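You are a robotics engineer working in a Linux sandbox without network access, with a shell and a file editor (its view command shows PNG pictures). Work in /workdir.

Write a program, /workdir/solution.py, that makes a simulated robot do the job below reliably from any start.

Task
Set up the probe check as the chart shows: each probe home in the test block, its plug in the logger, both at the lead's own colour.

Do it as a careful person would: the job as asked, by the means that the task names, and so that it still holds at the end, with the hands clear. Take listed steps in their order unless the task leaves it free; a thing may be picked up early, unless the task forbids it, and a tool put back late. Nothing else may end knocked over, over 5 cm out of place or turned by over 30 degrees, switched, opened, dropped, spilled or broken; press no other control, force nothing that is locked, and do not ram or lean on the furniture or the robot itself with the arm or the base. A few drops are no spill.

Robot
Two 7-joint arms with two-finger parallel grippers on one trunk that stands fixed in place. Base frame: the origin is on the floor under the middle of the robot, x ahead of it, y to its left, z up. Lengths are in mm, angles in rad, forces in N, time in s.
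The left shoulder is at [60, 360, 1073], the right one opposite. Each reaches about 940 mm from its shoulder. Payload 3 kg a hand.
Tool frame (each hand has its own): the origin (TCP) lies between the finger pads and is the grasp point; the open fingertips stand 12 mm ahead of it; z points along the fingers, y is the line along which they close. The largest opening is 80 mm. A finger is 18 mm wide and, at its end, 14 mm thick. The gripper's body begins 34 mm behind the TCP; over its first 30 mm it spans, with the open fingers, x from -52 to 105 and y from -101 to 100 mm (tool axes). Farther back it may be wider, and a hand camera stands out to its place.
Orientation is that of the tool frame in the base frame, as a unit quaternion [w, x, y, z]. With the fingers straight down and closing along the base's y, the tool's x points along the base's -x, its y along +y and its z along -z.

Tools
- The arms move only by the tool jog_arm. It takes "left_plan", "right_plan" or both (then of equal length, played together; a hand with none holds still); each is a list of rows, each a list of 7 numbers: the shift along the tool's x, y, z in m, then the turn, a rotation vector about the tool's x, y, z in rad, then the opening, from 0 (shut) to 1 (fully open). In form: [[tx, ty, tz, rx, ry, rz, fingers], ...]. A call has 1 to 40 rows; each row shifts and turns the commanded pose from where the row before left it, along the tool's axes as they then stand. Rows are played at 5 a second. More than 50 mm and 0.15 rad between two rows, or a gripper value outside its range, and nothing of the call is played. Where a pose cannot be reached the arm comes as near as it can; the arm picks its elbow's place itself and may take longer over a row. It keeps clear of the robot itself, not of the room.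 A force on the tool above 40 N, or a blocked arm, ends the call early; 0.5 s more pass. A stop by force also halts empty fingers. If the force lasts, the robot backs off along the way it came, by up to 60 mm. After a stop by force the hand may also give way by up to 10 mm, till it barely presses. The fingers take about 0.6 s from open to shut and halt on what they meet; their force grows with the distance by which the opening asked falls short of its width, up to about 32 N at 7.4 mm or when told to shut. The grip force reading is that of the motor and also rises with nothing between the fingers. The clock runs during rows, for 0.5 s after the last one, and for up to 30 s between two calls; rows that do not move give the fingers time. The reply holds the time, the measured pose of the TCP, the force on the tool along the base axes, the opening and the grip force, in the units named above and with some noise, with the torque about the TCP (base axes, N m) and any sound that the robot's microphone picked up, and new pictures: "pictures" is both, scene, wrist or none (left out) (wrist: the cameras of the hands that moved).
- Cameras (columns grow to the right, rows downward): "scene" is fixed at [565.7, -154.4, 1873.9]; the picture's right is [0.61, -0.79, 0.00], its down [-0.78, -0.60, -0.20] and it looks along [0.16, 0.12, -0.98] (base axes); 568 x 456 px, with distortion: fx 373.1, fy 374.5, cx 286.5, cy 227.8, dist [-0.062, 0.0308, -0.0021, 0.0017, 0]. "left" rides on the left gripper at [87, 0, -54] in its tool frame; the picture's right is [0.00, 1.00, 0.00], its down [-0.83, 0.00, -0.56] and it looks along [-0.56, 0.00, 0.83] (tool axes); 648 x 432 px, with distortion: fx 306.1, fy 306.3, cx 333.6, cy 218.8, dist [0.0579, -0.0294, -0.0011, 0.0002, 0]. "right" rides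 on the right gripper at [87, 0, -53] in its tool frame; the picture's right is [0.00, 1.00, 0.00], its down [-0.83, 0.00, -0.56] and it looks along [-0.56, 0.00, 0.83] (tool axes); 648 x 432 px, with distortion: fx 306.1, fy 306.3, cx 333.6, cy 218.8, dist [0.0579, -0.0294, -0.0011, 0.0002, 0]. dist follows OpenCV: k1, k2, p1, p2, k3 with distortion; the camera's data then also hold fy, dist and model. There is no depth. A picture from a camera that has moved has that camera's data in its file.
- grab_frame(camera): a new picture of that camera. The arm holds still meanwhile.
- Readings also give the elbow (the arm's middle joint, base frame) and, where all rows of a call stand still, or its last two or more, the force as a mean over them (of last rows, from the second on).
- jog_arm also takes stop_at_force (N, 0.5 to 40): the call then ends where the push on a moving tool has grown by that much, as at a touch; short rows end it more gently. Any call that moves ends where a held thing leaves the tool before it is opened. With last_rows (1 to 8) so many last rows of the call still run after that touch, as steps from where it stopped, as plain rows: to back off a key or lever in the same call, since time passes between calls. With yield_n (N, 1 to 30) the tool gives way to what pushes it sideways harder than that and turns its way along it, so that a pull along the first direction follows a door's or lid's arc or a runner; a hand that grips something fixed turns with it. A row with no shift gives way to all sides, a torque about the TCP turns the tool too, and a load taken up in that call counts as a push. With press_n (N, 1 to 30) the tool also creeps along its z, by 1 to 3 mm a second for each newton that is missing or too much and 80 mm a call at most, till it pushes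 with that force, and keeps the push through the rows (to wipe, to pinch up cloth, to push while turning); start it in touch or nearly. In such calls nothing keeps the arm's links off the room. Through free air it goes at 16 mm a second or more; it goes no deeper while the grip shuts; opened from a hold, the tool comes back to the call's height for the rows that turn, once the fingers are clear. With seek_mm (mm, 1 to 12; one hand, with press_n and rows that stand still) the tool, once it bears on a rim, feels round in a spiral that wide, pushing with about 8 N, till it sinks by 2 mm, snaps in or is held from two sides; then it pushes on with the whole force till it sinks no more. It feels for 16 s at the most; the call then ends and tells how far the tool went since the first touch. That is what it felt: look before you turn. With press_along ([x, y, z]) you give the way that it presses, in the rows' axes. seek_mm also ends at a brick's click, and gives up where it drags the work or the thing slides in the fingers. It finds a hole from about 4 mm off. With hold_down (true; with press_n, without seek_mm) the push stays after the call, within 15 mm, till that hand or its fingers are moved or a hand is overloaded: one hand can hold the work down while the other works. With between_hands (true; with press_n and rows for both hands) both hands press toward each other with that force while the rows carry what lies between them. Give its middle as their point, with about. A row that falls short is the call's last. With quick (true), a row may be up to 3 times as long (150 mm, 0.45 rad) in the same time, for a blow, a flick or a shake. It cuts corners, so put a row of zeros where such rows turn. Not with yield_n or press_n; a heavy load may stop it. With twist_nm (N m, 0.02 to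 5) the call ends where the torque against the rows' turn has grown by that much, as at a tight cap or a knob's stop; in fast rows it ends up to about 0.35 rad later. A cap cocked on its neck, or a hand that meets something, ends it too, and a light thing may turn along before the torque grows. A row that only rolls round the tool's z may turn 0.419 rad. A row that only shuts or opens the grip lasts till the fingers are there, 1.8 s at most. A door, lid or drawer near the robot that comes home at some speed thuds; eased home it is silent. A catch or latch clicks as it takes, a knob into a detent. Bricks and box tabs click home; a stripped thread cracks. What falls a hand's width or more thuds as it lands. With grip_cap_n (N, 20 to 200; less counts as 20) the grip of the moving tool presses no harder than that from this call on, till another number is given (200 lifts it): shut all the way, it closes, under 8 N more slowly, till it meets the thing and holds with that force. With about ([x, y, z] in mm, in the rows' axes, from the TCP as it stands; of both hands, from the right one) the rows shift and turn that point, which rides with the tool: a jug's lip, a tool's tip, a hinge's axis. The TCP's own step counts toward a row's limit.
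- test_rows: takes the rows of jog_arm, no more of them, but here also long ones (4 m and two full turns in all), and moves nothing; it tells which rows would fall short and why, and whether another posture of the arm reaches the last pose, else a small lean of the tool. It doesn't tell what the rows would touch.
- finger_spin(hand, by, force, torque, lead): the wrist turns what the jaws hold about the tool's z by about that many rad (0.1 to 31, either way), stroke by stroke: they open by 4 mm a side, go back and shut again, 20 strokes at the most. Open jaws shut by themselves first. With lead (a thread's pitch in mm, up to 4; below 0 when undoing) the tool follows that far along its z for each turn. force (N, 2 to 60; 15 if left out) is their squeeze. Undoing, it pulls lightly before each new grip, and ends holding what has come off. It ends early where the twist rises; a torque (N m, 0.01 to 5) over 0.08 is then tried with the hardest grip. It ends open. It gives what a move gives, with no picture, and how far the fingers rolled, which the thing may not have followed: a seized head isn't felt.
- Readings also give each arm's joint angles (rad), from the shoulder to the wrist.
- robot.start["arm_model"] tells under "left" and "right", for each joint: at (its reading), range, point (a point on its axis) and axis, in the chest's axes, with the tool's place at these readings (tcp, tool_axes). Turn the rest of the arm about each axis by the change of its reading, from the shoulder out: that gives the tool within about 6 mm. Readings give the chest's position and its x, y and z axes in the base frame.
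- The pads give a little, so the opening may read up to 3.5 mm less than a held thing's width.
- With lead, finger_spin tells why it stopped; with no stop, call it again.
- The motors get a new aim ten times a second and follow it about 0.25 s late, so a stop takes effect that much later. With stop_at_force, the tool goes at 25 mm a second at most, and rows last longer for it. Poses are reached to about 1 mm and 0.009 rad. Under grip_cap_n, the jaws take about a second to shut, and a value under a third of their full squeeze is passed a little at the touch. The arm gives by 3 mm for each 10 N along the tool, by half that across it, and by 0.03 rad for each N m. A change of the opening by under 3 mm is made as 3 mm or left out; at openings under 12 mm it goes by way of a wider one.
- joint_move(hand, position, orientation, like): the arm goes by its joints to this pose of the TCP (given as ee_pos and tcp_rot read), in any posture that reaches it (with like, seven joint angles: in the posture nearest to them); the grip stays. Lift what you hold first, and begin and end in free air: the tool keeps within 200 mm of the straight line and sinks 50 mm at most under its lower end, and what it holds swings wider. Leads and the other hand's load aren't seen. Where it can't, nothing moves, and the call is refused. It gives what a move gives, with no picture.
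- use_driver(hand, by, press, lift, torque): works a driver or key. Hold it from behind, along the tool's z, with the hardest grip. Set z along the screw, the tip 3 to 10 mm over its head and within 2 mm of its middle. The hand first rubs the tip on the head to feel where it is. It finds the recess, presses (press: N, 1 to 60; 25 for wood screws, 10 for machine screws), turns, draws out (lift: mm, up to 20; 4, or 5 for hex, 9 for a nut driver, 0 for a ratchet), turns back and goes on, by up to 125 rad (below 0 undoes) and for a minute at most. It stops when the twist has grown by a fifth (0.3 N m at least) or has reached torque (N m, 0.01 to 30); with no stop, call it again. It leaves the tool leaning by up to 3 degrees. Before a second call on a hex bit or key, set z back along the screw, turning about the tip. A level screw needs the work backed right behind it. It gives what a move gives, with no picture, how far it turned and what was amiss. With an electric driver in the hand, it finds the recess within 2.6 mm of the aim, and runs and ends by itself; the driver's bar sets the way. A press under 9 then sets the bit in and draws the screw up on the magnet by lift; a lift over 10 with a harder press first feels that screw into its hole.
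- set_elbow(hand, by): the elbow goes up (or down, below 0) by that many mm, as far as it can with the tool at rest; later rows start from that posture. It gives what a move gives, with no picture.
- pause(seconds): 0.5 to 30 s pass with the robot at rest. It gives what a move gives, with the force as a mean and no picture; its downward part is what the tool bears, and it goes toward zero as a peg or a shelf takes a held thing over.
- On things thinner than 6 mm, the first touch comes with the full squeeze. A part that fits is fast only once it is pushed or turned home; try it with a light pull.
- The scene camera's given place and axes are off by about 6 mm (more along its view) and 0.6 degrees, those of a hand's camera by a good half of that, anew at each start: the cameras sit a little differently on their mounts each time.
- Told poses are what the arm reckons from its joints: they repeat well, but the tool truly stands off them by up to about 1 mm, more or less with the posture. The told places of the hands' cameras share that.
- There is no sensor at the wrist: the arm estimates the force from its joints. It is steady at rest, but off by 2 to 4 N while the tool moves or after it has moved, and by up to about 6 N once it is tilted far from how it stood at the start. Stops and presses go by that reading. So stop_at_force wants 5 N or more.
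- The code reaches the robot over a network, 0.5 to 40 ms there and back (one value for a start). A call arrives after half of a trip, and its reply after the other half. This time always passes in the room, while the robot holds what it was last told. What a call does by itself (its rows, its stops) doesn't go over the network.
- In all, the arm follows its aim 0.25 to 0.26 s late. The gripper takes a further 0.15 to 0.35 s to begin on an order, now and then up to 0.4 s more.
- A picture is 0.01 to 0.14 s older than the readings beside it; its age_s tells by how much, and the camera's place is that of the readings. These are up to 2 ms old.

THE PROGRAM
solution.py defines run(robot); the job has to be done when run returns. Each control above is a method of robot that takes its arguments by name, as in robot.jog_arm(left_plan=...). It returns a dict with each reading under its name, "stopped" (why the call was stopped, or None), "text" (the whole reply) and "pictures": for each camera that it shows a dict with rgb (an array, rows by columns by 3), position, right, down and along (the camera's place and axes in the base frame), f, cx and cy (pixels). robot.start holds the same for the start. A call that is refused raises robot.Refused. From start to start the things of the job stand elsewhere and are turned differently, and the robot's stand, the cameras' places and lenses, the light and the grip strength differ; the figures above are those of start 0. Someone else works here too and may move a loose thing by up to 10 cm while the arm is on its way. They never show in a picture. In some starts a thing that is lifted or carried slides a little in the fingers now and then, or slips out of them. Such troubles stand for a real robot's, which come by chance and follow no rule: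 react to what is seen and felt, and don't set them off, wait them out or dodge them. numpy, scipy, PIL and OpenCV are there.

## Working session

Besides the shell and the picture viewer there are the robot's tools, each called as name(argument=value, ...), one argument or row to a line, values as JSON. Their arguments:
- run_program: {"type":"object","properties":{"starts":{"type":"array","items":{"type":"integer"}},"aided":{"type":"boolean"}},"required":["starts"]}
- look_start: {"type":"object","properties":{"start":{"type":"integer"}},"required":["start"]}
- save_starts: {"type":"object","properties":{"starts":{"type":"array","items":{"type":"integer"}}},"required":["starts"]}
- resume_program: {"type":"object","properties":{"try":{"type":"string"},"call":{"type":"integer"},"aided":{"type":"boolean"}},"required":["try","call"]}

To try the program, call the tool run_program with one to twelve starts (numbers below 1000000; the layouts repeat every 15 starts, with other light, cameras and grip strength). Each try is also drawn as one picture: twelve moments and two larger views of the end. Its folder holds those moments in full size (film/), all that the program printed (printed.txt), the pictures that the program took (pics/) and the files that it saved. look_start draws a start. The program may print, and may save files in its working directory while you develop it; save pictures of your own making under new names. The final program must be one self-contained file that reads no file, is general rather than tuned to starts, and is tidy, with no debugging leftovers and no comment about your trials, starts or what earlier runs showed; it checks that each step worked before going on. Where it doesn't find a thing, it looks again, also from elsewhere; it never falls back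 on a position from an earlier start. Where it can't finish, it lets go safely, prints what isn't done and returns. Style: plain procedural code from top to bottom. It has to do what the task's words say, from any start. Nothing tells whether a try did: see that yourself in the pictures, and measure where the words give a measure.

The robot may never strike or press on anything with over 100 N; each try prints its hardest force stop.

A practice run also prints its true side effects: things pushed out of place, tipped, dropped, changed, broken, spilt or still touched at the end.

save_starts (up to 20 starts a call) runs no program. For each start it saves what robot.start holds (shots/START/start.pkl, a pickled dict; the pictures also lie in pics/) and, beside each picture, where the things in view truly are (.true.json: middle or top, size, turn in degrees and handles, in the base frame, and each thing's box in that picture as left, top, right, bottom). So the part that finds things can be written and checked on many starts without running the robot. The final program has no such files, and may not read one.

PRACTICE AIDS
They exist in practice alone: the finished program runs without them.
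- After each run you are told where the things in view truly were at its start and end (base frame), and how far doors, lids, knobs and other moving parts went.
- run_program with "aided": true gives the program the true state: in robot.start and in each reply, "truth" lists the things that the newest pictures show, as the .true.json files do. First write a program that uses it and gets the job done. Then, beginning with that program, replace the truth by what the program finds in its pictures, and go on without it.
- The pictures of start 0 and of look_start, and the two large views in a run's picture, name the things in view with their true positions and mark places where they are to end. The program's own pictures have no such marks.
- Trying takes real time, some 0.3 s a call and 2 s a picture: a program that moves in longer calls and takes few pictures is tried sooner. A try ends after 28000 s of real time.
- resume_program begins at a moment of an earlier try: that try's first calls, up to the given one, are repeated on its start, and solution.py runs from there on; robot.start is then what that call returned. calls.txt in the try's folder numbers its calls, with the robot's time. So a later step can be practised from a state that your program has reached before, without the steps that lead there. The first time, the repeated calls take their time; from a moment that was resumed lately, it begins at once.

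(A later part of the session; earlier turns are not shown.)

```bash
cd /workdir && cat dev/p4_seat.py
```

```text
# ---------------------------------------------------------------- laying a lead out

LAID = 35 * DEG


def hanging(hand, points, height):
    """The pose of the hand from which a lead hangs down over each point."""
    points = np.asarray(points, float)
    yaw = bearing(hand, points)
    far = ramp(np.hypot(points[..., 0] - 60.0, points[..., 1] - 360.0 * SIDE[hand]), 550, 810)
    positions = points[..., :2] + (58 - 18 * far)[..., None] * direction(yaw)[..., :2]
    return (np.concatenate([positions, np.full_like(yaw, TABLE + height)[..., None]], -1),
            np.stack(np.broadcast_arrays(yaw, (20 + 33 * far) * DEG, 0.0), -1))


def crowdedness():
    """A cost for each place on the table: for what lies about it, and for being near the table's edge."""
    taken, ahead = world["clutter"].astype(np.float32), PLAN[..., 0] - world["rows"]["probe"][0]
    thick = cv2.morphologyEx(taken, cv2.MORPH_OPEN, np.ones((4, 4), np.uint8))
    close = cv2.dilate(ramp(cv2.blur(taken, (3, 3)), 0.2, 0.4), cv2.getStructuringElement(cv2.MORPH_ELLIPSE, (15, 15)))
    cost = 12 * cv2.GaussianBlur(close, (0, 0), 6) + 15 * cv2.GaussianBlur(taken + 3 * thick, (0, 0), 12)
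    return cost + 2 * ramp(ahead, -70, -120) + 100 * (ahead < -115)


def clear_spot(cost):
    """The place on the table where this cost and the crowdedness are least."""
    cost = cost + crowdedness()
    note("spot", PLAN[np.unravel_index(cost.argmin(), cost.shape)], cost.min().round(1))  #DEBUG
    return PLAN[np.unravel_index(cost.argmin(), cost.shape)]


def waiting_ends(kind, colour):
    """The poses of the other leads' ends of this kind that are not home yet."""
    return [pose for end, pose in world["ends"].items() if end[0] == kind and end[1] != colour and end not in world["home"]]


def plug_places(colour):
    """A cost for each place for the plug: best on its socket's side, out past the cords' loops but within its cord's reach."""
    side, row, seat = SIDE[seating_hand("probe", colour)], world["rows"]["probe"], seated_pose("probe", colour)
    x, out, away = PLAN[..., 0] - row[0], side * (PLAN[..., 1] - row[1]), np.linalg.norm(PLAN - seat[:3] + [30, 0, 0], axis=2)
    cost = 3 * ramp(out, 260, 150) + 2 * ramp(out, 400, 100) + 8 * ramp(away + 0.25 * x, 255, 325) + 2 * ramp(away, 170, 110)
    cost += 4 * ramp(x, 10, 80) * ramp(out, 270, 200) + 100 * ((out < 60) | (away > 310))
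    for probe in waiting_ends("probe", colour):
        lead = probe[:3] - np.arange(0, 151, 50)[:, None] * direction(probe[3])
        beyond, aside, _ = np.moveaxis((PLAN - lead[:, None, None]) @ row_axes([0, 0, 0, LAID * side]).T, -1, 0)
        cost += 6 * np.max(ramp(np.abs(aside), 55, 30) * ramp(beyond, -20, 20) * ramp(beyond, 200, 160), 0)
    return cost


def probe_places(colour):
    """A cost for each place for the probe: best in front of its socket."""
    x, y, _ = np.moveaxis((PLAN - socket_place("probe", colour)) @ row_axes(world["rows"]["probe"]).T, -1, 0)
    return np.abs(y) / 40 + 3 * ramp(x, -100, -65) + 100 * ((np.abs(y) > 120) | (x > -65))


def lay_out(hand, colour):
    """Hoists the lead clear of the others by its probe and lays the plug down on its socket's side."""
    (position, angles), side = tool_pose(hand), SIDE[seating_hand("probe", colour)]
    along, beyond = direction(LAID * side), np.array([9.0, 35.0 * side, 0.0])
    spot = clear_spot(plug_places(colour) + 100 * (spare_reach(hand, *hanging(hand, PLAN + beyond, 500)) < 5))
    plug = world["ends"].get(("plug", colour), position)
    start, landing = np.array([min(plug[0], 790), plug[1]]), spot + beyond
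    over = [hanging(hand, [min(start[0], 660), start[1]], 500)] if hand != seating_hand("probe", colour) else []
    legs = [(22, 0, [([*position[:2], TABLE + 130], angles), ([min(position[0], 760), position[1], TABLE + 220], angles),
                     hanging(hand, start, 400), hanging(hand, start, 500)]),
            (20, 3, over + [hanging(hand, landing, 500)]),
            (14, 0, [hanging(hand, landing, 410), hanging(hand, landing - 90 * along, 330)]),
            (20, 0, [([*(seated_pose("probe", colour)[:2] - [80, 0]), TABLE + 150], (0, 12 * DEG, 0))])]
    for step, rest, path in legs:
        if move(hand, *path, step=step, rest=rest)["stopped"] or not holds(hand):
            return False
        if FILM: film(hand)  #DEBUG
    world["ends"]["plug", colour] = np.r_[spot[:2], TABLE + ENDS["plug"]["radius"], LAID * side, 0.0]
    return True


def resting_place(hand, kind, colour, held, cost):
    """The pose of the end, and that of the hand, that lay it where the cost is low and the seating hand can take it."""
    taker, shape, cost = seating_hand(kind, colour), ENDS[kind], (cost + crowdedness())[::3, ::3].ravel()
    order = np.argsort(cost)[:600]
    centres, options = PLAN[::3, ::3].reshape(-1, 3)[order] + (shape["radius"] - 3) * UP, []
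    pitch = np.clip(np.arctan(-held[1][2] / held[1][0]), 0.0, 24 * DEG)
    for turn in np.array([0, 15, -15, 35, -35, 60, -60, 90, -90]) * DEG:
        heading = turn + (world["rows"][kind][3] if kind == "probe" else LAID * SIDE[taker])
        angles = np.array([[wrist_yaw(hand, centres[0], heading + np.pi * (held[1][0] > 0)), pitch, 0.0]])
        positions = (centres - orientation(angles[0]) @ held[0]) * [1, 1, 0] + (TABLE + 15.5) * UP
        lying = np.minimum(spare_reach(hand, positions, angles), clearance(positions, angles, [23.0]))
        again = centres + 8 * UP, np.array([[heading, 12 * DEG, 0.0]])
        taking = np.minimum(spare_reach(taker, *again) - 15, clearance(*again, [23.0]))
        pin = centres[:, None] + np.linspace(0, shape["half"] + shape["pin"], 5)[:, None] * direction(heading) + 12 * UP
        total = cost[order] + 5 * abs(turn) + 200 * ramp(lying, 9, 0) + 50 * ramp(taking, 7, 0)
        total += 50 * ramp(obstacle_distance(pin).min(1), 10, 0)
        i = total.argmin()
        options.append((total[i], np.r_[centres[i], heading, 0.0], positions[i], angles[0]))
    note("rest", min(o[0] for o in options).round(1), min(options, key=lambda option: option[0])[1])  #DEBUG
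    return min(options, key=lambda option: option[0])[1:]


def in_loop(place, colour):
    """Whether a place on the table lies under the loop that this lead's cord makes when both its ends are home."""
    _, out, up = row_axes(world["rows"]["probe"]) @ (place[:3] - socket_place("probe", colour))
    return -60 < SIDE[seating_hand("probe", colour)] * out < 118 and up < -6


def put_down(hand, kind, colour, held):
    """Lays the held end where it can be taken for seating. Returns its pose, or None if it is lost."""
    cost, origin = probe_places(colour) if kind == "probe" else plug_places(colour), likely_place(kind, colour)
    # A loop may hang on the fingers, and would drag the units along on a longer way.
    if any(in_loop(origin, other) for end, other in world["home"] if end == "plug"):
        cost = np.linalg.norm(PLAN - origin[:3], axis=2) / 2
    above = PLAN[np.unravel_index(cost.argmin(), cost.shape)] + [10, 0, 150]
    use(hand)
    note_clutter(look(hand, *route(hand, above, (0, 0, 0), TABLE + 130), step=20), colour)
    tag("above")  #DEBUG
    if not holds(hand):
        return None
    pose, position, angles = resting_place(hand, kind, colour, held, cost)
    move(hand, *route(hand, position + 30 * UP, angles, TABLE + 130), step=15)
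    move(hand, (position, angles), step=5, rest=1, stop_at_force=8)
    move(hand, opening=23, rest=3)
    return pose


def slack(view, colour, anchor, pinch):
    """How far from the anchor a pinched piece of cord may be carried: most of the length that is seen between the two."""
    cord = cv2.dilate(sample(view["shades"][colour], project(view, PLAN)), np.ones((5, 5), np.uint8)) > 0.4
    apart = np.linalg.norm(PLAN - pinch, axis=2)
    reached, length = np.linalg.norm((PLAN - anchor)[..., :2], axis=2) < 25, 25.0
    while apart[reached].min() > 5:
        grown = reached | cord & (cv2.dilate(reached.astype(np.uint8), np.ones((3, 3), np.uint8)) > 0)
        if grown.sum() == reached.sum():
            break
        reached, length = grown, length + 2.0
    note("slack", length, apart[reached].min().round(), np.linalg.norm(pinch - anchor).round())  #DEBUG
    return max(np.linalg.norm(pinch - anchor) + 10, min(0.7 * length * (apart[reached].min() <= 5), 250))


def tug(kind, colour):
    """Pinches the cord near an end that cannot be found or taken, and draws it out into the open."""
    end, row = likely_place(kind, colour), world["rows"]["probe"]
    anchor = next((seated_pose(k, colour)[:3] - 30 * direction(row[3]) for k in ENDS if (k, colour) in world["home"]), None)
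    for x, y in (end[:2], (end[0] - 80, end[1]), (680, row[1] + 220), (680, row[1] - 220)):
        view = look_down(x, y, 230)
        pieces = [p for p in cord_pieces(view, colour, end) if anchor is None or np.linalg.norm(p[:3] - anchor) > 70]
        plans = [plan for plan in (plan_grasp("cord", colour, piece, view) for piece in pieces[:16]) if plan]
        if plans:
            break
    else:
        return
    plan = line_up("cord", colour, min(plans, key=lambda plan: plan["cost"] + np.linalg.norm(plan["grip"] - end[:3]) / 30))
    if plan is None:
        return
    hand, pinch, angles = plan["hand"], plan["grip"], plan["angles"]
    out = np.sign(pinch[1] - row[1]) * (PLAN[..., 1] - row[1])
    gain = np.linalg.norm(PLAN - end[:3], axis=2) - np.linalg.norm(pinch - end[:3])
    cost = 8 * ramp(gain, 150, 0) + np.linalg.norm(PLAN - pinch, axis=2) / 80 + 8 * ramp(out, 240, 140)
    cost += 100 * ((spare_reach(hand, PLAN + 20 * UP, angles) < 20) | (out < 0))
    if anchor is not None:
        cost += 1e3 * (np.linalg.norm(PLAN - anchor, axis=2) > slack(view, colour, anchor, pinch))
    spot, height = clear_spot(cost), max(TABLE + 80, pinch[2] + 40)
    reach_down(hand, plan["position"] - 2 * UP, angles, plan["opening"])
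    if 0.8 < move(hand, (tool_pose(hand)[0] + 0.8 * UP, angles), opening=0, rest=4)[hand + "_opening"] < 7:
        start = plan["position"] - 25 * orientation(angles)[:, 2]
        move(hand, (start, angles), ([*start[:2], height], angles), ([*spot[:2], height], angles), (spot + 20 * UP, angles),
             step=5, stop_at_force=7)
        look(hand); tag("tugged")  #DEBUG
        world["ends"][kind, colour] = np.r_[(spot + end[:3]) / 2, 0.0, 0.0]
    move(hand, opening=20, rest=3)
    lift_off(hand)


# ---------------------------------------------------------------- pushing an end home

def bear_down(hand, kind):
    """Presses down with the hand, and a little against the way that the ends are pushed in. Returns whether it bears."""
    world["holder"] = hand
    way = unit(-UP - 0.25 * row_axes(world["rows"][kind])[0]) @ orientation(tool_pose(hand)[1])
    return move(hand, rest=7, press_n=26, press_along=way.tolist(), hold_down=True)[hand + "_wrist_force"][2] > 15


def keep_down(kind):
    """Lets the steadying hand press again if an overload has made it let up."""
    if world["holder"] and felt(world["holder"], kind)[2] < 15:
        bear_down(world["holder"], kind)


def steady(hand, kind, colour):
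    """Presses down on the block or the logger with shut fingers, leaning away from the hand at the socket."""
    side, row = SIDE[hand], world["rows"][kind]
    axes = row_axes(row)
    for apart, pitch, back in ((142, 0, 28), (150, 0, 18), (165, 0, 18), (182, 12, 18), (182, 24, 18)):
        along = min(side * (socket_place(kind, colour) - row[:3]) @ axes[1] + apart, 128)
        angles = np.array([row[3], pitch * DEG, -side * np.interp(along, [-10, 70, 128], [28, 33, 43]) * DEG])
        tips = hand_points([0.0])[0, :8] @ orientation(angles).T
        position = row[:3] + [back, side * along, UNITS[kind]["top"]] @ axes - tips[tips[:, 2] < tips[:, 2].min() + 1].mean(0)
        if clearance((position + 10 * UP)[None], angles[None], [0.0])[0] > 7 and spare_reach(hand, position, angles) > 12:
            break
    note("steady", position, apart, pitch, back, spare_reach(hand, position, angles))  #DEBUG
    world["parked"][hand], away = False, -orientation(angles)[:, 2]
    move(hand, *route(hand, position + 80 * away, angles), (position + 10 * UP + 6 * side * axes[1], angles), opening=0, rest=1)
    move(hand, (position + 4 * UP, angles), (position - 6 * UP, angles), step=4, stop_at_force=7)
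    return bear_down(hand, kind) and abs(tool_pose(hand)[0][2] - position[2]) < 5


def stand_back(hand):
    (position, angles), world["holder"] = tool_pose(hand), None
    move(hand, (position + 20 * UP, angles), (position + 20 * UP - 90 * orientation(angles)[:, 2], angles), step=20)


def before_socket(kind, colour, held, depth, rise=0.0):
    """The hand's pose that puts the tip of the held end this deep into its socket."""
    seat, roll = seated_pose(kind, colour), seating_roll(kind, colour, held) or 0.0
    centre = seat[:3] + (depth - ENDS[kind]["pin"]) * direction(seat[3]) + (ENDS[kind]["aim"] + rise) * UP
    return holding_pose(held, centre, seat[3], roll)


def tip_offset(hand, kind, colour, held):
    """Where the held end's tip is from the mouth of its socket: in, to the left, up."""
    pose = held_pose(hand, held)
    tip = pose[:3] + (ENDS[kind]["half"] + ENDS[kind]["pin"]) * direction(pose[3], pose[4])
    return row_axes(world["rows"][kind]) @ (tip - socket_place(kind, colour) - ENDS[kind]["aim"] * UP)


def shifted(hand, kind, shift):
    """The hand's present pose, shifted along the axes of the row of sockets."""
    position, angles = tool_pose(hand)
    return position + np.asarray(shift) @ row_axes(world["rows"][kind]), angles


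def felt(hand, kind):
    return row_axes(world["rows"][kind]) @ world["reading"][hand + "_wrist_force"]


def see_row(hand, kind, *path, **options):
    """Moves the hand and sees anew where the sockets are. Returns the view."""
    view = look(hand, *path, **options)
    fit = fit_row(view, kind)
    note("row", fit and (fit[0] - world["rows"][kind], len(fit[1][0])))  #DEBUG
    if fit:
        world["rows"][kind] = fit[0]
    return dict(view, row_seen=bool(fit))


def sight(hand, kind, held, *path, **options):
    """Moves the held end and sees anew where the sockets are and how it is held. Returns the hold."""
    return check_hold(hand, kind, held, see_row(hand, kind, *path, **options)) or held


def bring(hand, kind, colour, held):
    """Carries the held end to a place above and before its socket. Returns the hold, or None if it is not seen there."""
    high, socket = before_socket(kind, colour, held, -30, 65), socket_place("probe", colour)
    path = route(hand, *high, TABLE + 110)
    if kind == "plug":
        path = route(hand, [socket[0] - 90, socket[1] + 40 * SIDE[hand], high[0][2] + 15], high[1], high[0][2] + 15) + [high]
    for _ in range(2):
        view = see_row(hand, kind, *path, step=22)
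        tag("high")  #DEBUG
        world["located"] = view["row_seen"]
        seen = check_hold(hand, kind, held, view) if view["row_seen"] else None
        if seen:
< truncated lines 263-271 >
...ing_roll(kind, colour, held) is not None


def draw_back(hand, kind, colour, held):
    """Draws the held end out of its socket; lets go of it if it will not come."""
    for tries in range(4):
        depth = tip_offset(hand, kind, colour, held)[0]
        if depth < -15 + 10 * (tries > 0) or not holds(hand):
            return
        keep_down(kind)
        if move(hand, shifted(hand, kind, [-18 - depth, 0, 0]), step=5)["stopped"]:
            see_row(hand, kind)
    move(hand, opening=18.5, rest=3)


def aim_at(hand, kind, colour, held, aim):
    """Brings the held end straight and close before its socket, by sight. Returns the hold."""
    path = [before_socket(kind, colour, held, -24, rise) for rise in (25, 0)]
    path = (path if tip_offset(hand, kind, colour, held)[2] > 25 else []) + [before_socket(kind, colour, held, -15)]
    close = False
    for _ in range(6):
        held = sight(hand, kind, held, *path, step=4 if close else 10)
        tag("near")  #DEBUG
        askew = np.abs(held_pose(hand, held)[3:] - [world["rows"][kind][3], 0.0]).max() / DEG
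        note("offset", tip_offset(hand, kind, colour, held), askew.round(1))  #DEBUG
        if close and askew < 1.8 or not can_seat(hand, kind, colour, held):
            break
        close = askew < 0.9
        path = [shifted(hand, kind, [-8, *aim] - tip_offset(hand, kind, colour, held)) if close
                else before_socket(kind, colour, held, -12)]
    return held


def enter(hand, kind, colour, held):
    """Puts the tip of the held end into its socket. Returns whether it is in, and the hold."""
    for aim in ((0, 0), (0, 0.9), (0, -0.9), (0.9, 0), (-0.9, 0)):
        draw_back(hand, kind, colour, held)
        held = aim_at(hand, kind, colour, held, aim) if holds(hand) else held
        for depth in (-5, -2):
            if not can_seat(hand, kind, colour, held):
                return False, held
            move(hand, shifted(hand, kind, [depth, *aim] - tip_offset(hand, kind, colour, held)), rest=1)
            note("offset", tip_offset(hand, kind, colour, held))  #DEBUG
        way = ([6, *aim] - tip_offset(hand, kind, colour, held)) * [1, 0.5, 0.5]
        held = sight(hand, kind, held, shifted(hand, kind, way), step=3, stop_at_force=18)
        tag("entered")  #DEBUG
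        note("entered", tip_offset(hand, kind, colour, held))  #DEBUG
        if not holds(hand) or tip_offset(hand, kind, colour, held)[0] > 2.5:
            return holds(hand), held
    return False, held


def push(hand, kind, colour, held, limit):
    """Pushes the end on up to this force, giving way sideways, while the other hand bears down. Returns whether it snapped."""
    shape, calm = ENDS[kind], felt(hand, kind) * [kind == "probe", 0.5, 0.5]
    aside = np.array([0.0, np.clip((shape["half"] + shape["pin"]) * held_pose(hand, held)[4], -2.0, 2.0)])
    nudges, overloads = [(0.0, -1.2), (0.0, 2.4), (0.9, -1.2), (-1.8, 0.0)], 0
    move(hand, shifted(hand, kind, [0.0, *aside]))
    for _ in range(36):
        depth, force = tip_offset(hand, kind, colour, held)[0], felt(hand, kind) - calm
        if depth > shape["pin"] + 8 or force[0] < -limit or overloads > 2 or not holds(hand):
            break
        if depth < shape["free"] - 5.5 and force[0] < -11:
            if not nudges:
                break
            note("! catch", round(depth))  #DEBUG
            move(hand, shifted(hand, kind, [-7, 0, 0]), shifted(hand, kind, [-7, *nudges.pop(0)]), rest=1)
            continue
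        keep_down(kind)
        aside = np.clip(0.12 * (force[1:] - np.clip(force[1:], -1.5, 1.5)), -0.7, 0.7)
        step = [4.5 if depth < shape["free"] - 2 else 3.0, *aside]
        reading = move(hand, shifted(hand, kind, step), step=3.2, rest=1)
        overloads += bool(reading["stopped"])
        if "snap" in reading["text"]:
            note("pushed", tip_offset(hand, kind, colour, held))  #DEBUG
            return True
    note("not snapped", tip_offset(hand, kind, colour, held))  #DEBUG
    return False


def seat(hand, kind, colour, held):
    """Pushes the held end home while the other hand steadies the unit. Returns whether it snapped, and the hold."""
    if not steady(OTHER[hand], kind, colour):
        stand_back(OTHER[hand])
        held = sight(hand, kind, held)
        steady(OTHER[hand], kind, colour)
    snapped = tip_offset(hand, kind, colour, held)[0] > ENDS[kind]["free"] + 4 and push(hand, kind, colour, held, 22)
    for limit in (19, 22, 26):
        if snapped or not holds(hand):
            break
        entered, held = enter(hand, kind, colour, held)
        if not entered:
            break
        snapped = push(hand, kind, colour, held, limit)
        if not snapped:
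            held = sight(hand, kind, held)
            tag("deep"); note("! deep", tip_offset(hand, kind, colour, held)[0].round())  #DEBUG
    if snapped:
        move(hand, opening=18.5, rest=3)
    draw_back(hand, kind, colour, held)
    stand_back(OTHER[hand])
    return snapped, held


def view_socket(kind, colour):
    """Looks at the end's socket with the hand on its side. Returns how far the end stands out and its pose, or None."""
    hand = seating_hand(kind, colour)
    for out, rise in ((15, 55), (0, 95), (8, 75)):
        if not locate_units():
            break
        use(hand)
        position, angles = before_socket(kind, colour, planned_hold(0.0, 12 * DEG), ENDS[kind]["pin"] - out, rise)
        way = route(hand, position, angles) if np.linalg.norm(tool_pose(hand)[0] - position) > 50 else [(position, angles)]
        view = see_row(hand, kind, *way, opening=50)
        tag("socket")  #DEBUG
        world["located"] = view["row_seen"]
        seen = view["row_seen"] and in_socket(view, kind, colour)
        if seen:
            return seen
    return None


def retake(kind, colour, out, pose):
    """Takes hold of an end that stands part way in its socket. Returns the hand and the hold, or None."""
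    hand, behind = seating_hand(kind, colour), kind == "probe" and out > 20
    held = planned_hold(-6.5 if behind else -2.5, 12 * DEG)
    angles = np.array([pose[3], 12 * DEG + pose[4], seating_roll(kind, colour, held) or 0.0])
    position, back = pose[:3] - orientation(angles) @ held[0], -orientation(angles)[:, 2]
    move(hand, (position + 40 * back, angles), (position + 22 * back, angles), opening=21 if behind else 18.5, step=20, rest=2)
    move(hand, (position, angles), step=5, rest=1, stop_at_force=9)
    move(hand, opening=0, rest=4)
    world["held"] = held  #DEBUG
    held = check_hold(hand, kind, held, see_row(hand, kind))
    tag("retaken")  #DEBUG
    if held and can_seat(hand, kind, colour, held):
        return hand, held
    move(hand, opening=19, rest=3)
    lift_off(hand)
    return None


# ---------------------------------------------------------------- the job

def can_go_on():
    return world["reading"]["t"] < PATIENCE and locate_units()


def deliver(hand, kind, colour, held, at_socket):
    """Seats the held end, or else puts it down to be taken anew. Returns whether it snapped, and where it was put."""
    snapped, put = False, None
    seen = held if at_socket else can_seat(hand, kind, colour, held) and bring(hand, kind, colour, held)
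    held = seen or held
    if seen and can_seat(hand, kind, colour, held):
        snapped, held = seat(hand, kind, colour, held)
    if holds(hand):
        put = put_down(hand, kind, colour, held)
    world["ends"][kind, colour] = np.r_[tool_pose(hand)[0], 0.0, 0.0] if put is None else put
    if world["grip"][hand] == 0:
        note("LOST", kind, colour)  #DEBUG
        move(hand, opening=18.5, rest=3)
    lift_off(hand)
    return snapped, put


def connect(kind, colour):
    """Finds an end, takes it and seats it, trying again where a step fails. Returns whether it is home."""
    laid = any((other, colour) in world["home"] for other in ENDS)
    pose, snapped, misses = world["ends"].get((kind, colour)), False, 0
    for _ in range(10):
        if not can_go_on():
            return False
        last = world["ends"].get((kind, colour))
        at_socket = last is not None and np.linalg.norm((last - seated_pose(kind, colour))[:3]) < 42
        standing = view_socket(kind, colour) if at_socket else None
        if standing[0] < HOME if standing else snapped:
            return True
        if standing:
            taken = retake(kind, colour, *standing)
        else:
            pose = search_end(kind, colour) if pose is None or at_socket else pose
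            taken = None if pose is None else take(kind, colour, pose)
            misses = 0 if taken else misses + 1
            if misses and can_go_on():
                if misses > 1 or pose is None or not plan_grasp(kind, colour, world["ends"][kind, colour]):
                    tug(kind, colour)
        pose, snapped = None, False
        if taken:
            hand, held = taken
            if not standing and not laid and held[1][0] < 0:
                laid = lay_out(hand, colour)
            snapped, pose = deliver(hand, kind, colour, held, bool(standing))
    return snapped


def inspect():
    """Looks at all sockets once more, and strikes off the ends that are not home after all."""
    for hand in SIDE:
        for kind in UNITS:
            use(hand)
            position = world["rows"][kind][:3] + [-30, 60 * SIDE[hand], 130]
            view = see_row(hand, kind, *route(hand, position, (0, 0, 0)), opening=80)
            tag("after")  #DEBUG
            for colour in world["order"][kind]:
                if (kind, colour) in world["home"] and seating_hand(kind, colour) == hand:
                    standing = view["row_seen"] and in_socket(view, kind, colour)
                    standing = standing if standing and standing[0] < HOME else view_socket(kind, colour)
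                    if world["located"] and (not standing or standing[0] >= HOME):
                        note("! not home", kind, colour)  #DEBUG
                        world["home"].remove((kind, colour))
                        world["ends"][kind, colour] = seated_pose(kind, colour)


def get_ready():
    """Finds the block and the logger, calibrates both hands' cameras and finds the leads. Returns whether that worked."""
    if resumed(): return True  #DEBUG
    if not locate_units():
        return False
    for hand in SIDE:
        if not (calibrate(hand) or calibrate(hand)):
            return False
        survey(hand)
    return True


def next_probe(waiting):
    """The nearest of the waiting probes whose cord will not come to lie on another one."""
    row = world["rows"]["probe"]
    places = {c: row_axes(row) @ (world["ends"].get(("probe", c), np.full(3, 1e4))[:3] - row[:3]) for c in waiting}

    def covers_another(colour):
        socket, side = row_axes(row)[1] @ (socket_place("probe", colour) - row[:3]), SIDE[seating_hand("probe", colour)]
        others = [(place[0], side * (place[1] - socket)) for other, place in places.items() if other != colour]
        return any(out > -50 and back < -15 - 0.2 * out for back, out in others)

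    return min(waiting, key=lambda colour: (covers_another(colour), places[colour][0]))


def connect_probes():
    waiting = [colour for colour in COLOURS if ("probe", colour) not in world["home"]]
    while waiting and can_go_on():
        colour = next_probe(waiting)
        begin("probe", colour)  #DEBUG
        view = survey(seating_hand("probe", colour), colour)
        on_top = [other for other in cords_across(view, "probe", colour, likely_place("probe", colour)) if other in waiting]
        if on_top:
            colour = on_top[0]
            note("! rather", colour); world["job"] = ("probe", colour)  #DEBUG
            survey(seating_hand("probe", colour), colour)
        waiting.remove(colour)
        if connect("probe", colour):
            world["home"].append(("probe", colour))


def next_plug(view, waiting):
    """The first of the waiting plugs whose loop will not come to cover another one, and that lies free if any does."""
    places = {colour: likely_place("plug", colour) for colour in waiting}

    def trouble(colour):
        covers = any(in_loop(place, colour) for other, place in places.items() if other != colour)
        return covers, crowding(view, "plug", colour, places[colour])[1][70, 70] >= CROWDED

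    colour = min(waiting, key=trouble)
    across = cords_across(view, "plug", colour, places[colour])
    note("! places", [(c[:3], int(abs(places[c][1] - world["rows"]["probe"][1])), *map(int, trouble(c))) for c in waiting], colour, across)  #DEBUG
    return next(other for other in waiting if other == colour or other in across)


def connect_plugs(hand):
    """Connects the plugs on this hand's side; as a rule from the top of the pile down."""
    waiting = [colour for kind, colour in reversed(world["home"]) if kind == "probe" and ("plug", colour) not in world["home"]]
    waiting = [colour for colour in waiting if seating_hand("plug", colour) == hand]
    while waiting and can_go_on():
        begin("plug", waiting[0])  #DEBUG
        colour = next_plug(survey(hand, waiting[0]), waiting)
        world["job"] = ("plug", colour)  #DEBUG
        waiting.remove(colour)
        if connect("plug", colour):
            world["home"].append(("plug", colour))


def set_up():
    """All probes first and then the plugs; a second round sees to what the first has left undone."""
    if not get_ready():
        return
    for _ in range(2):
        connect_probes()
        begin("survey", "")  #DEBUG
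        if PROBES_ONLY: return  #DEBUG
        for hand in SIDE:
            connect_plugs(hand)
        begin("check", "")  #DEBUG
        inspect()
        if len(world["home"]) == 2 * len(COLOURS) or not can_go_on():
            return


def let_go(hand):
    """Lowers whatever the hand still holds onto the table, opens the hand and takes it aside."""
    if holds(hand):
        use(hand)
        above = world["rows"]["probe"][:3] + [-70, 230 * SIDE[hand], 0]
        move(hand, shifted(hand, "probe", [-45, 0, 0]), *route(hand, above, (0, 12 * DEG, 0)), step=15)
        move(hand, opening=30, rest=3)
    park(hand)


def run(robot):
    world.update(robot=robot, reading=robot.start, grip={hand: 1.0 for hand in SIDE}, parked={hand: False for hand in SIDE},
                 fix={hand: np.zeros(6) for hand in SIDE}, table={}, rows={}, located=False, holder=None, home=[], ends={},
                 wall=np.full(750, 1100.0), clutter=np.ones(PLAN.shape[:2]))
    try:
        set_up()
    except robot.Refused as refusal:
        print("Stopped, as a move was refused:", refusal)
    for hand in sorted(SIDE, key=holds):
        let_go(hand)
    if not world["located"]:
        print("The sockets of the test block and the logger could not be found.")
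    undone = [f"{colour} {kind}" for colour in COLOURS for kind in ENDS if (kind, colour) not in world["home"]]
    print("Not home: " + ", ".join(undone) if undone else "All probes and plugs are home.")
```

```bash
cd /workdir && cat dev/ed.py && cat build.sh && sed -n 1,330p dev/final_b.py
```

```text
def sub(path, old, new):
    s=open(path).read()
    assert s.count(old)==1, (path, old[:60], s.count(old))
    open(path,'w').write(s.replace(old,new))
def block(path, first, last, new):
    s=open(path).read()
    i=s.index(first); j=s.index(last,i) if last else len(s)
    open(path,'w').write(s[:i]+new+s[j:])
p1,p2,p3,p4=('dev/p1_look.py','dev/p2_move.py','dev/p3_pick.py','dev/p4_seat.py')
#!/bin/bash
# build.sh [final]
cd /workdir
if [ "$1" = final ]; then cat dev/p[0-9]_*.py | grep -v '#DEBUG$' > solution.py; else cat dev/p[0-9]_*.py dev/debug.py > solution.py; fi
python -m py_compile solution.py
"""Set up the probe check: each probe into the test block and its plug into the logger, colour by colour.

Lengths are in mm and angles in rad, in the base frame. A hand's attitude is (yaw, pitch, roll), all zero with the
fingers down and the camera on the robot's side. An end's pose is (x, y, z, heading, tilt) of the middle of its grip.
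"""
import cv2
import numpy as np
from scipy.optimize import linear_sum_assignment
from scipy.spatial.transform import Rotation

DEG = np.pi / 180
UP = np.array([0.0, 0.0, 1.0])
SIDE = {"left": 1, "right": -1}
OTHER = {"left": "right", "right": "left"}
TABLE = 740.0
SPACING = 32.0
DISC = 12.3
HOME = 2.5
CROWDED = 25.0
PATIENCE = 5000.0

# The block takes the probes, the logger the plugs: height of the sockets, of the top above them, and so on.
UNITS = {
    "probe": dict(height=22.0, top=24.25, label=9.65, depth=60.0, width=136.0),
    "plug": dict(height=80.0, top=45.4, label=13.1, depth=95.0, width=136.0),
}
# Half length and radius of an end's grip, length of its pin, how deep that goes in freely, and how high to aim it.
ENDS = {
    "probe": dict(half=21.3, radius=7.3, pin=39.1, free=25.0, aim=0.5),
    "plug": dict(half=13.5, radius=6.4, pin=13.3, free=5.0, aim=-0.6),
}
CORD = dict(half=12.0, radius=2.0)
# Hue in degrees and its tolerance, range of saturation, range of log brightness: all against the bare table.
COLOURS = {
    "red": (-3, 15, 0.5, 9.0, -9.0, 9.0),
    "blue": (232, 22, 0.4, 9.0, -9.0, 9.0),
    "green": (148, 25, 0.35, 9.0, -9.0, 9.0),
    "yellow": (86, 11, 0.45, 9.0, -9.0, 9.0),
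    "white": (243, 30, 0.07, 0.33, -0.25, 9.0),
    "brown": (24, 30, 0.11, 0.56, -1.6, -0.08),
    "purple": (292, 24, 0.35, 9.0, -9.0, 9.0),
    "orange": (48, 20, 0.45, 9.0, -0.9, 9.0),
}

world = {}


# ---------------------------------------------------------------- geometry and fitting

def unit(vectors):
    return vectors / (np.linalg.norm(vectors, axis=-1, keepdims=True) + 1e-9)


def ramp(x, low, high):
    return np.clip((x - low) / (high - low), 0.0, 1.0)


def direction(heading, tilt=0.0):
    heading, tilt = np.broadcast_arrays(heading, tilt)
    return np.stack([np.cos(heading) * np.cos(tilt), np.sin(heading) * np.cos(tilt), np.sin(tilt)], -1)


def nearest_turn(angle, near):
    return angle + 2 * np.pi * np.round((near - angle) / (2 * np.pi))


def combinations(*choices):
    return np.stack(np.meshgrid(*choices, indexing="ij"), -1).reshape(-1, len(choices)).astype(float)


def grid(x0, x1, y0, y1, z, step):
    x, y = np.meshgrid(np.arange(x0, x1, step), np.arange(y0, y1, step), indexing="ij")
    return np.stack([x, y, np.full(x.shape, z)], -1).astype(float)


def solve(residuals, prior, spread, start, tolerance, rounds=6):
    """Robust Gauss-Newton fit of pixel residuals, held to a prior."""
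    x, spread = np.array(start, float), np.asarray(spread, float)
    for _ in range(rounds):
        r = residuals(x)
        jacobian = np.array([(residuals(x + 1e-3 * s) - r) / 1e-3 for s in np.diag(spread)]).T
        weights = 0.25 / (1 + (r / tolerance) ** 2)
        normal = (jacobian.T * weights) @ jacobian + np.eye(len(x))
        x -= spread * np.linalg.solve(normal, jacobian.T @ (weights * r) + (x - prior) / spread)
    return x


def climb(score, start, spread, rounds=8, count=200):
    """Random search that narrows down on the best scores."""
    random, best, spread = np.random.default_rng(0), np.array(start, float), np.array(spread, float)
    for _ in range(rounds):
        trials = best + spread * random.standard_normal((count, len(best)))
        trials[0] = best
        elite = trials[np.argsort(-score(trials))[:count // 8]]
        best, spread = elite.mean(0), 0.3 * spread + 0.7 * elite.std(0)
    return best, float(score(best[None])[0])


# ---------------------------------------------------------------- pictures

def with_fix(view, fix):
    """The view with its camera shifted (mm) and turned (centirad) from where it is told to be."""
    return dict(view, position=view["told"] + fix[:3] @ view["told_axes"],
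                axes=Rotation.from_rotvec(fix[3:6] / 100).as_matrix() @ view["told_axes"])


def plain_view(picture, fix):
    u, _, v = np.linalg.svd(np.array([picture[k] for k in ("right", "down", "along")], float))
    rgb = cv2.GaussianBlur(np.asarray(picture["rgb"], np.float32), (0, 0), 0.6)
    return with_fix(dict(picture, rgb=rgb, told=np.array(picture["position"], float), told_axes=u @ v), fix)


def project(view, points):
    q = (points - view["position"]) @ view["axes"].T
    depth = np.maximum(q[..., 2], 1e-3)
    x, y = np.clip(q[..., 0] / depth, -1.5, 1.5), np.clip(q[..., 1] / depth, -1.5, 1.5)
    k1, k2, p1, p2, k3 = view["dist"]
    r = x * x + y * y
    s = 1 + r * (k1 + r * (k2 + r * k3))
    u = x * s + 2 * p1 * x * y + p2 * (r + 2 * x * x)
    v = y * s + p1 * (r + 2 * y * y) + 2 * p2 * x * y
    return np.stack([view["f"] * u + view["cx"], view["fy"] * v + view["cy"]], -1)


def sample(image, pixels, outside=0.0):
    flat = pixels.reshape(-1, 2).astype(np.float32)
    count = len(flat)
    flat = np.pad(flat, ((0, 512 - count % 512), (0, 0))).reshape(-1, 512, 2)
    values = cv2.remap(image, flat, None, cv2.INTER_LINEAR, borderValue=(outside,) * 4)
    return values.reshape((-1,) + image.shape[2:])[:count].reshape(pixels.shape[:-1] + image.shape[2:])


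def chroma(rgb):
    logs = np.log(rgb + 4.0)
    return np.stack([logs[..., 0] - logs[..., 1], logs[..., 1] - logs[..., 2]], -1)


def table_colour(view):
    """The commonest colour on the table's top: the white balance for this camera."""
    colours = sample(view["rgb"], project(view, grid(520, 900, -450, 450, TABLE, 5)), -1e3).reshape(-1, 3)
    colours = colours[colours.min(1) > 50]
    tints = chroma(colours)
    centre = np.median(tints, 0)
    for share in (60, 45, 30, 30):
        distance = np.linalg.norm(tints - centre, axis=1)
        near = distance <= np.percentile(distance, share)
        centre = tints[near].mean(0)
    return np.median(colours[near], 0)


def add_shades(view, table):
    """Adds to the view how much each pixel looks like each lead's colour, like black and like bare table."""
    tint = chroma(view["rgb"]) - chroma(table)
    hue, saturation = np.arctan2(tint[..., 1], tint[..., 0]) / DEG, np.hypot(tint[..., 0], tint[..., 1])
    value, bare = np.log(view["rgb"].max(2) + 4.0), saturation < 0.05
    value -= np.median(value[bare]) if bare.mean() > 0.15 else np.log(0.9 * table.max())
    view.update(soft=np.sqrt(view["rgb"]), value=value.astype(np.float32), shades={})
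    view["vivid"] = ramp(np.linalg.norm(tint + [0.05, 0.12], axis=2), 0.15, 0.45).astype(np.float32)
    view["black"] = (ramp(value, -0.5, -1.2) * ramp(saturation, 0.7, 0.4)).astype(np.float32)
    view["bare"] = (ramp(saturation, 0.14, 0.07) * ramp(value, -1.2, -0.8)).astype(np.float32)
    for name, (centre, width, least, most, darkest, brightest) in COLOURS.items():
        shade = ramp(np.abs((hue - centre + 180) % 360 - 180), 1.25 * width, 0.75 * width)
        shade *= ramp(saturation, 0.7 * least, 1.3 * least) * ramp(saturation, 1.15 * most, 0.85 * most)
        shade *= ramp(value, darkest - 0.2, darkest + 0.2) * ramp(value, brightest + 0.1, brightest - 0.1)
        view["shades"][name] = shade.astype(np.float32)
    return view


def find_edges(view, pixels, across, span, width=1.5):
    """The strongest edge within span of each pixel, along the given directions, and whether it is a clear one."""
    steps = np.reshape(span, (-1, 1)) * np.linspace(-1, 1, 41) + np.zeros((len(pixels), 1))
    lines, half = pixels[:, None] + steps[..., None] * across[:, None], 0.5 * across[:, None]
    slope = np.linalg.norm(sample(view["soft"], lines + half, np.nan) - sample(view["soft"], lines - half, np.nan), axis=2)
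    inside, slope = np.isfinite(slope).all(1), np.nan_to_num(slope) + 1e-4
    peak = steps[np.arange(len(steps)), slope.argmax(1)]
    weights = slope ** 3 * (np.abs(steps - peak[:, None]) < np.reshape(width, (-1, 1)))
    found = pixels + ((weights * steps).sum(1) / weights.sum(1))[:, None] * across
    return found, inside & (slope.max(1) > 0.25) & (np.abs(peak) < 0.95 * span)


# ---------------------------------------------------------------- the rows of sockets: (x, y, z, yaw) of their middles

def row_axes(row):
    return np.array([direction(row[3]), direction(row[3] + np.pi / 2), UP])


def socket_place(kind, colour):
    row = world["rows"][kind]
    return row[:3] + SPACING * (3.5 - world["order"][kind].index(colour)) * row_axes(row)[1]


def row_marks(kind):
    """Points on each socket's coloured disc and on its label on the top, in the row's axes."""
    shape = UNITS[kind]
    marks = [(0, 9.5 * np.cos(a), 9.5 * np.sin(a)) for a in np.arange(4) * np.pi / 2]
    marks += [(shape["label"] + a, b, shape["top"]) for a in (-4.5, 4.5) for b in (-6.5, 6.5)]
    return np.array(marks) + SPACING * (3.5 - np.arange(8))[:, None, None] * [0, 1, 0]


def search_row(view, kind):
    """The best place for a row of eight evenly spaced patches of colour, and its score."""
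    shape, step, layers = UNITS[kind], 2.0, []
    for height in (shape["height"], shape["height"] + shape["top"]):
        points = grid(450, 1050, -450, 450, TABLE + height, step)
        layers.append(cv2.GaussianBlur(sample(view["vivid"], project(view, points)), (0, 0), 0.8))
    best = (None, -np.inf)
    for yaw in np.arange(-30, 30.1, 1.5) * DEG:
        score = 0.0
        for layer, back, spread in zip(layers, (0.0, shape["label"]), (7.0, 5.0)):
            kernel = np.zeros((101, 161), np.float32)
            marks = [(SPACING * (k - 3.5) + side, 1 / 16) for k in range(8) for side in (-spread, spread)]
            for along, weight in marks + [(SPACING * (k - 3), -1 / 7) for k in range(7)]:
                spot = (along * direction(yaw + np.pi / 2) + back * direction(yaw)) / step
                kernel[50 + round(spot[0]), 80 + round(spot[1])] += weight
            score = score + cv2.filter2D(layer, -1, kernel, borderType=cv2.BORDER_CONSTANT) / 2
        at = np.unravel_index(score.argmax(), score.shape)
        if score[at] > best[1]:
            best = (np.array([*points[at][:2], TABLE + shape["height"], yaw]), float(score[at]))
    return best


def read_colours(view, kind, row):
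    """Gives each socket its colour; the row may be a socket or two off. Returns row, colours and how well they match."""
    best = (row, None, -1.0)
    for shift in (0, -1, 1, -2, 2):
        moved = row + [*(shift * SPACING * row_axes(row)[1]), 0]
        pixels = project(view, moved[:3] + row_marks(kind) @ row_axes(moved))
        match = np.array([sample(shade, pixels).mean(1) for shade in view["shades"].values()]).T
        sockets, colours = linear_sum_assignment(-match)
        if match[sockets, colours].mean() > best[2]:
            best = (moved, [list(COLOURS)[c] for c in colours], match[sockets, colours].mean())
    return best


def row_outline(kind):
    shape, points, normals = UNITS[kind], [], []
    for k in range(8):
        middle = np.array([0.0, SPACING * (3.5 - k), 0.0])
        for angle in np.arange(32) * np.pi / 16:
            normals.append([0.0, np.cos(angle), np.sin(angle)])
            points.append(middle + DISC * np.array(normals[-1]))
        for along in (-0.6, -0.2, 0.2, 0.6):
            for a, b in ((1, along), (-1, along), (along, 1), (along, -1)):
                normals.append([int(a), int(b), 0.0])
                points.append(middle + [shape["label"] + 7.0 * a, 9.0 * b, shape["top"]])
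    return np.array(points), np.array(normals)


def trace_row(view, kind, row, reach):
    """Where the outlines of the discs and labels show in the picture, within reach (mm) of their expected places."""
    local, normals = row_outline(kind)
    points, normals = row[:3] + local @ row_axes(row), normals @ row_axes(row)
    tangents = np.cross(normals, np.where(local[:, 2:] > DISC + 1, UP, row_axes(row)[0]))
    pixels = project(view, points)
    across = unit(project(view, points + 0.5 * tangents) - pixels)[:, ::-1] * [1, -1]
    scale = np.sum((project(view, points + normals) - pixels) * across, 1)
    across, scale = across * np.sign(scale)[:, None], np.abs(scale)
    found, clear = find_edges(view, pixels, across, np.maximum(reach * scale, 2.0), np.maximum(0.6 * scale, 1.5))
    gap = np.maximum(1.2 * scale, 2.0)[:, None] * across
    for k, colour in enumerate(world["order"][kind]):
        part, shade = slice(48 * k, 48 * k + 48), view["shades"][colour]
        clear[part] &= sample(shade, found[part] - gap[part]) - sample(shade, found[part] + gap[part]) > 0.4
    clear &= scale > 0.3
    return local[clear], found[clear], across[clear]


def row_misfit(view, row, edges):
    local, found, across = edges
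    return np.sum((project(view, row[:3] + local @ row_axes(row)) - found) * across, 1)


def refine_row(view, kind, start, spread):
    """The row's pose near a first guess, the edges that show it, and how many of them fit (0 if too few do)."""
    row = start
    for reach in (3.5, 2.0, 1.0):
        edges = trace_row(view, kind, row, reach)
        row = solve(lambda r: row_misfit(view, r, edges), start, spread, row, reach / 3, 4)
    fitting = np.sum(np.abs(row_misfit(view, row, edges)) < 1.1)
    return row, edges, fitting * (fitting >= max(35, 0.65 * len(edges[0])))


def fit_row(view, kind):
    """The row's pose in this picture and the edges that show it, or None. It counts as moved only if that fits clearly better."""
    last, marks = world["rows"][kind], row_marks(kind)
    near, far = np.arange(-14, 14.1, 1.0), np.arange(-130, 130.1, 3.25)
    best = refine_row(view, kind, last, [0.8, 0.8, 0.4, 0.005])
    for trials in (combinations(near, near, [0], [0]), combinations(far, far, [0], np.arange(-24, 25, 3) * DEG)):
        score = []
        for turn in np.unique(trials[:, 3]):
            rows = last + trials[trials[:, 3] == turn]
            points = rows[:, None, None, :3] + marks @ row_axes(rows[0])
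            seen = [sample(view["shades"][c], project(view, points[:, k])) for k, c in enumerate(world["order"][kind])]
            score.append(np.c_[np.sum(seen, (0, 2)), rows])
        score = np.concatenate(score)
        moved = refine_row(view, kind, score[score[:, 0] >= score[:, 0].max() - 0.3, 1:].mean(0), [4.0, 4.0, 1.0, 0.02])
        best = moved if moved[2] > max(best[2] + 15, 50) else best
        if best[2]:
            return best[:2]
    return None


def unit_box(kind):
    """Middle, axes and half sizes of the block or the logger."""
    shape, row = UNITS[kind], world["rows"][kind]
    tall = shape["height"] + shape["top"]
    middle = np.array([*(row[:3] + shape["depth"] / 2 * row_axes(row)[0])[:2], TABLE + tall / 2])
    return middle, row_axes(row), np.array([shape["depth"] / 2, shape["width"], tall / 2])


def surfaces(height):
    """Grids of points at this height over the table, over the block's top and over the logger's."""
    tops = [middle + grid(-half[0], half[0], -half[1], half[1], half[2] + height, 1.5) @ axes
            for middle, axes, half in map(unit_box, UNITS)]
    return [grid(460, 1030, -750, 750, TABLE + height, 1.5)] + tops


def hidden(view, points):
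    """Whether the block or the logger stands between the camera and each point."""
    result = np.zeros(points.shape[:-1], bool)
    for kind in UNITS:
        middle, axes, half = unit_box(kind)
        start, way = (view["position"] - middle) @ axes.T, (points - view["position"]) @ axes.T + 1e-9
        low, high = (-half - start) / way, (half - start) / way
        result |= np.minimum(low, high).max(-1) < np.minimum(np.maximum(low, high).min(-1), 1.0)
    return result


# ---------------------------------------------------------------- the ends of the leads

def end_score(view, colour, kind, poses):
```

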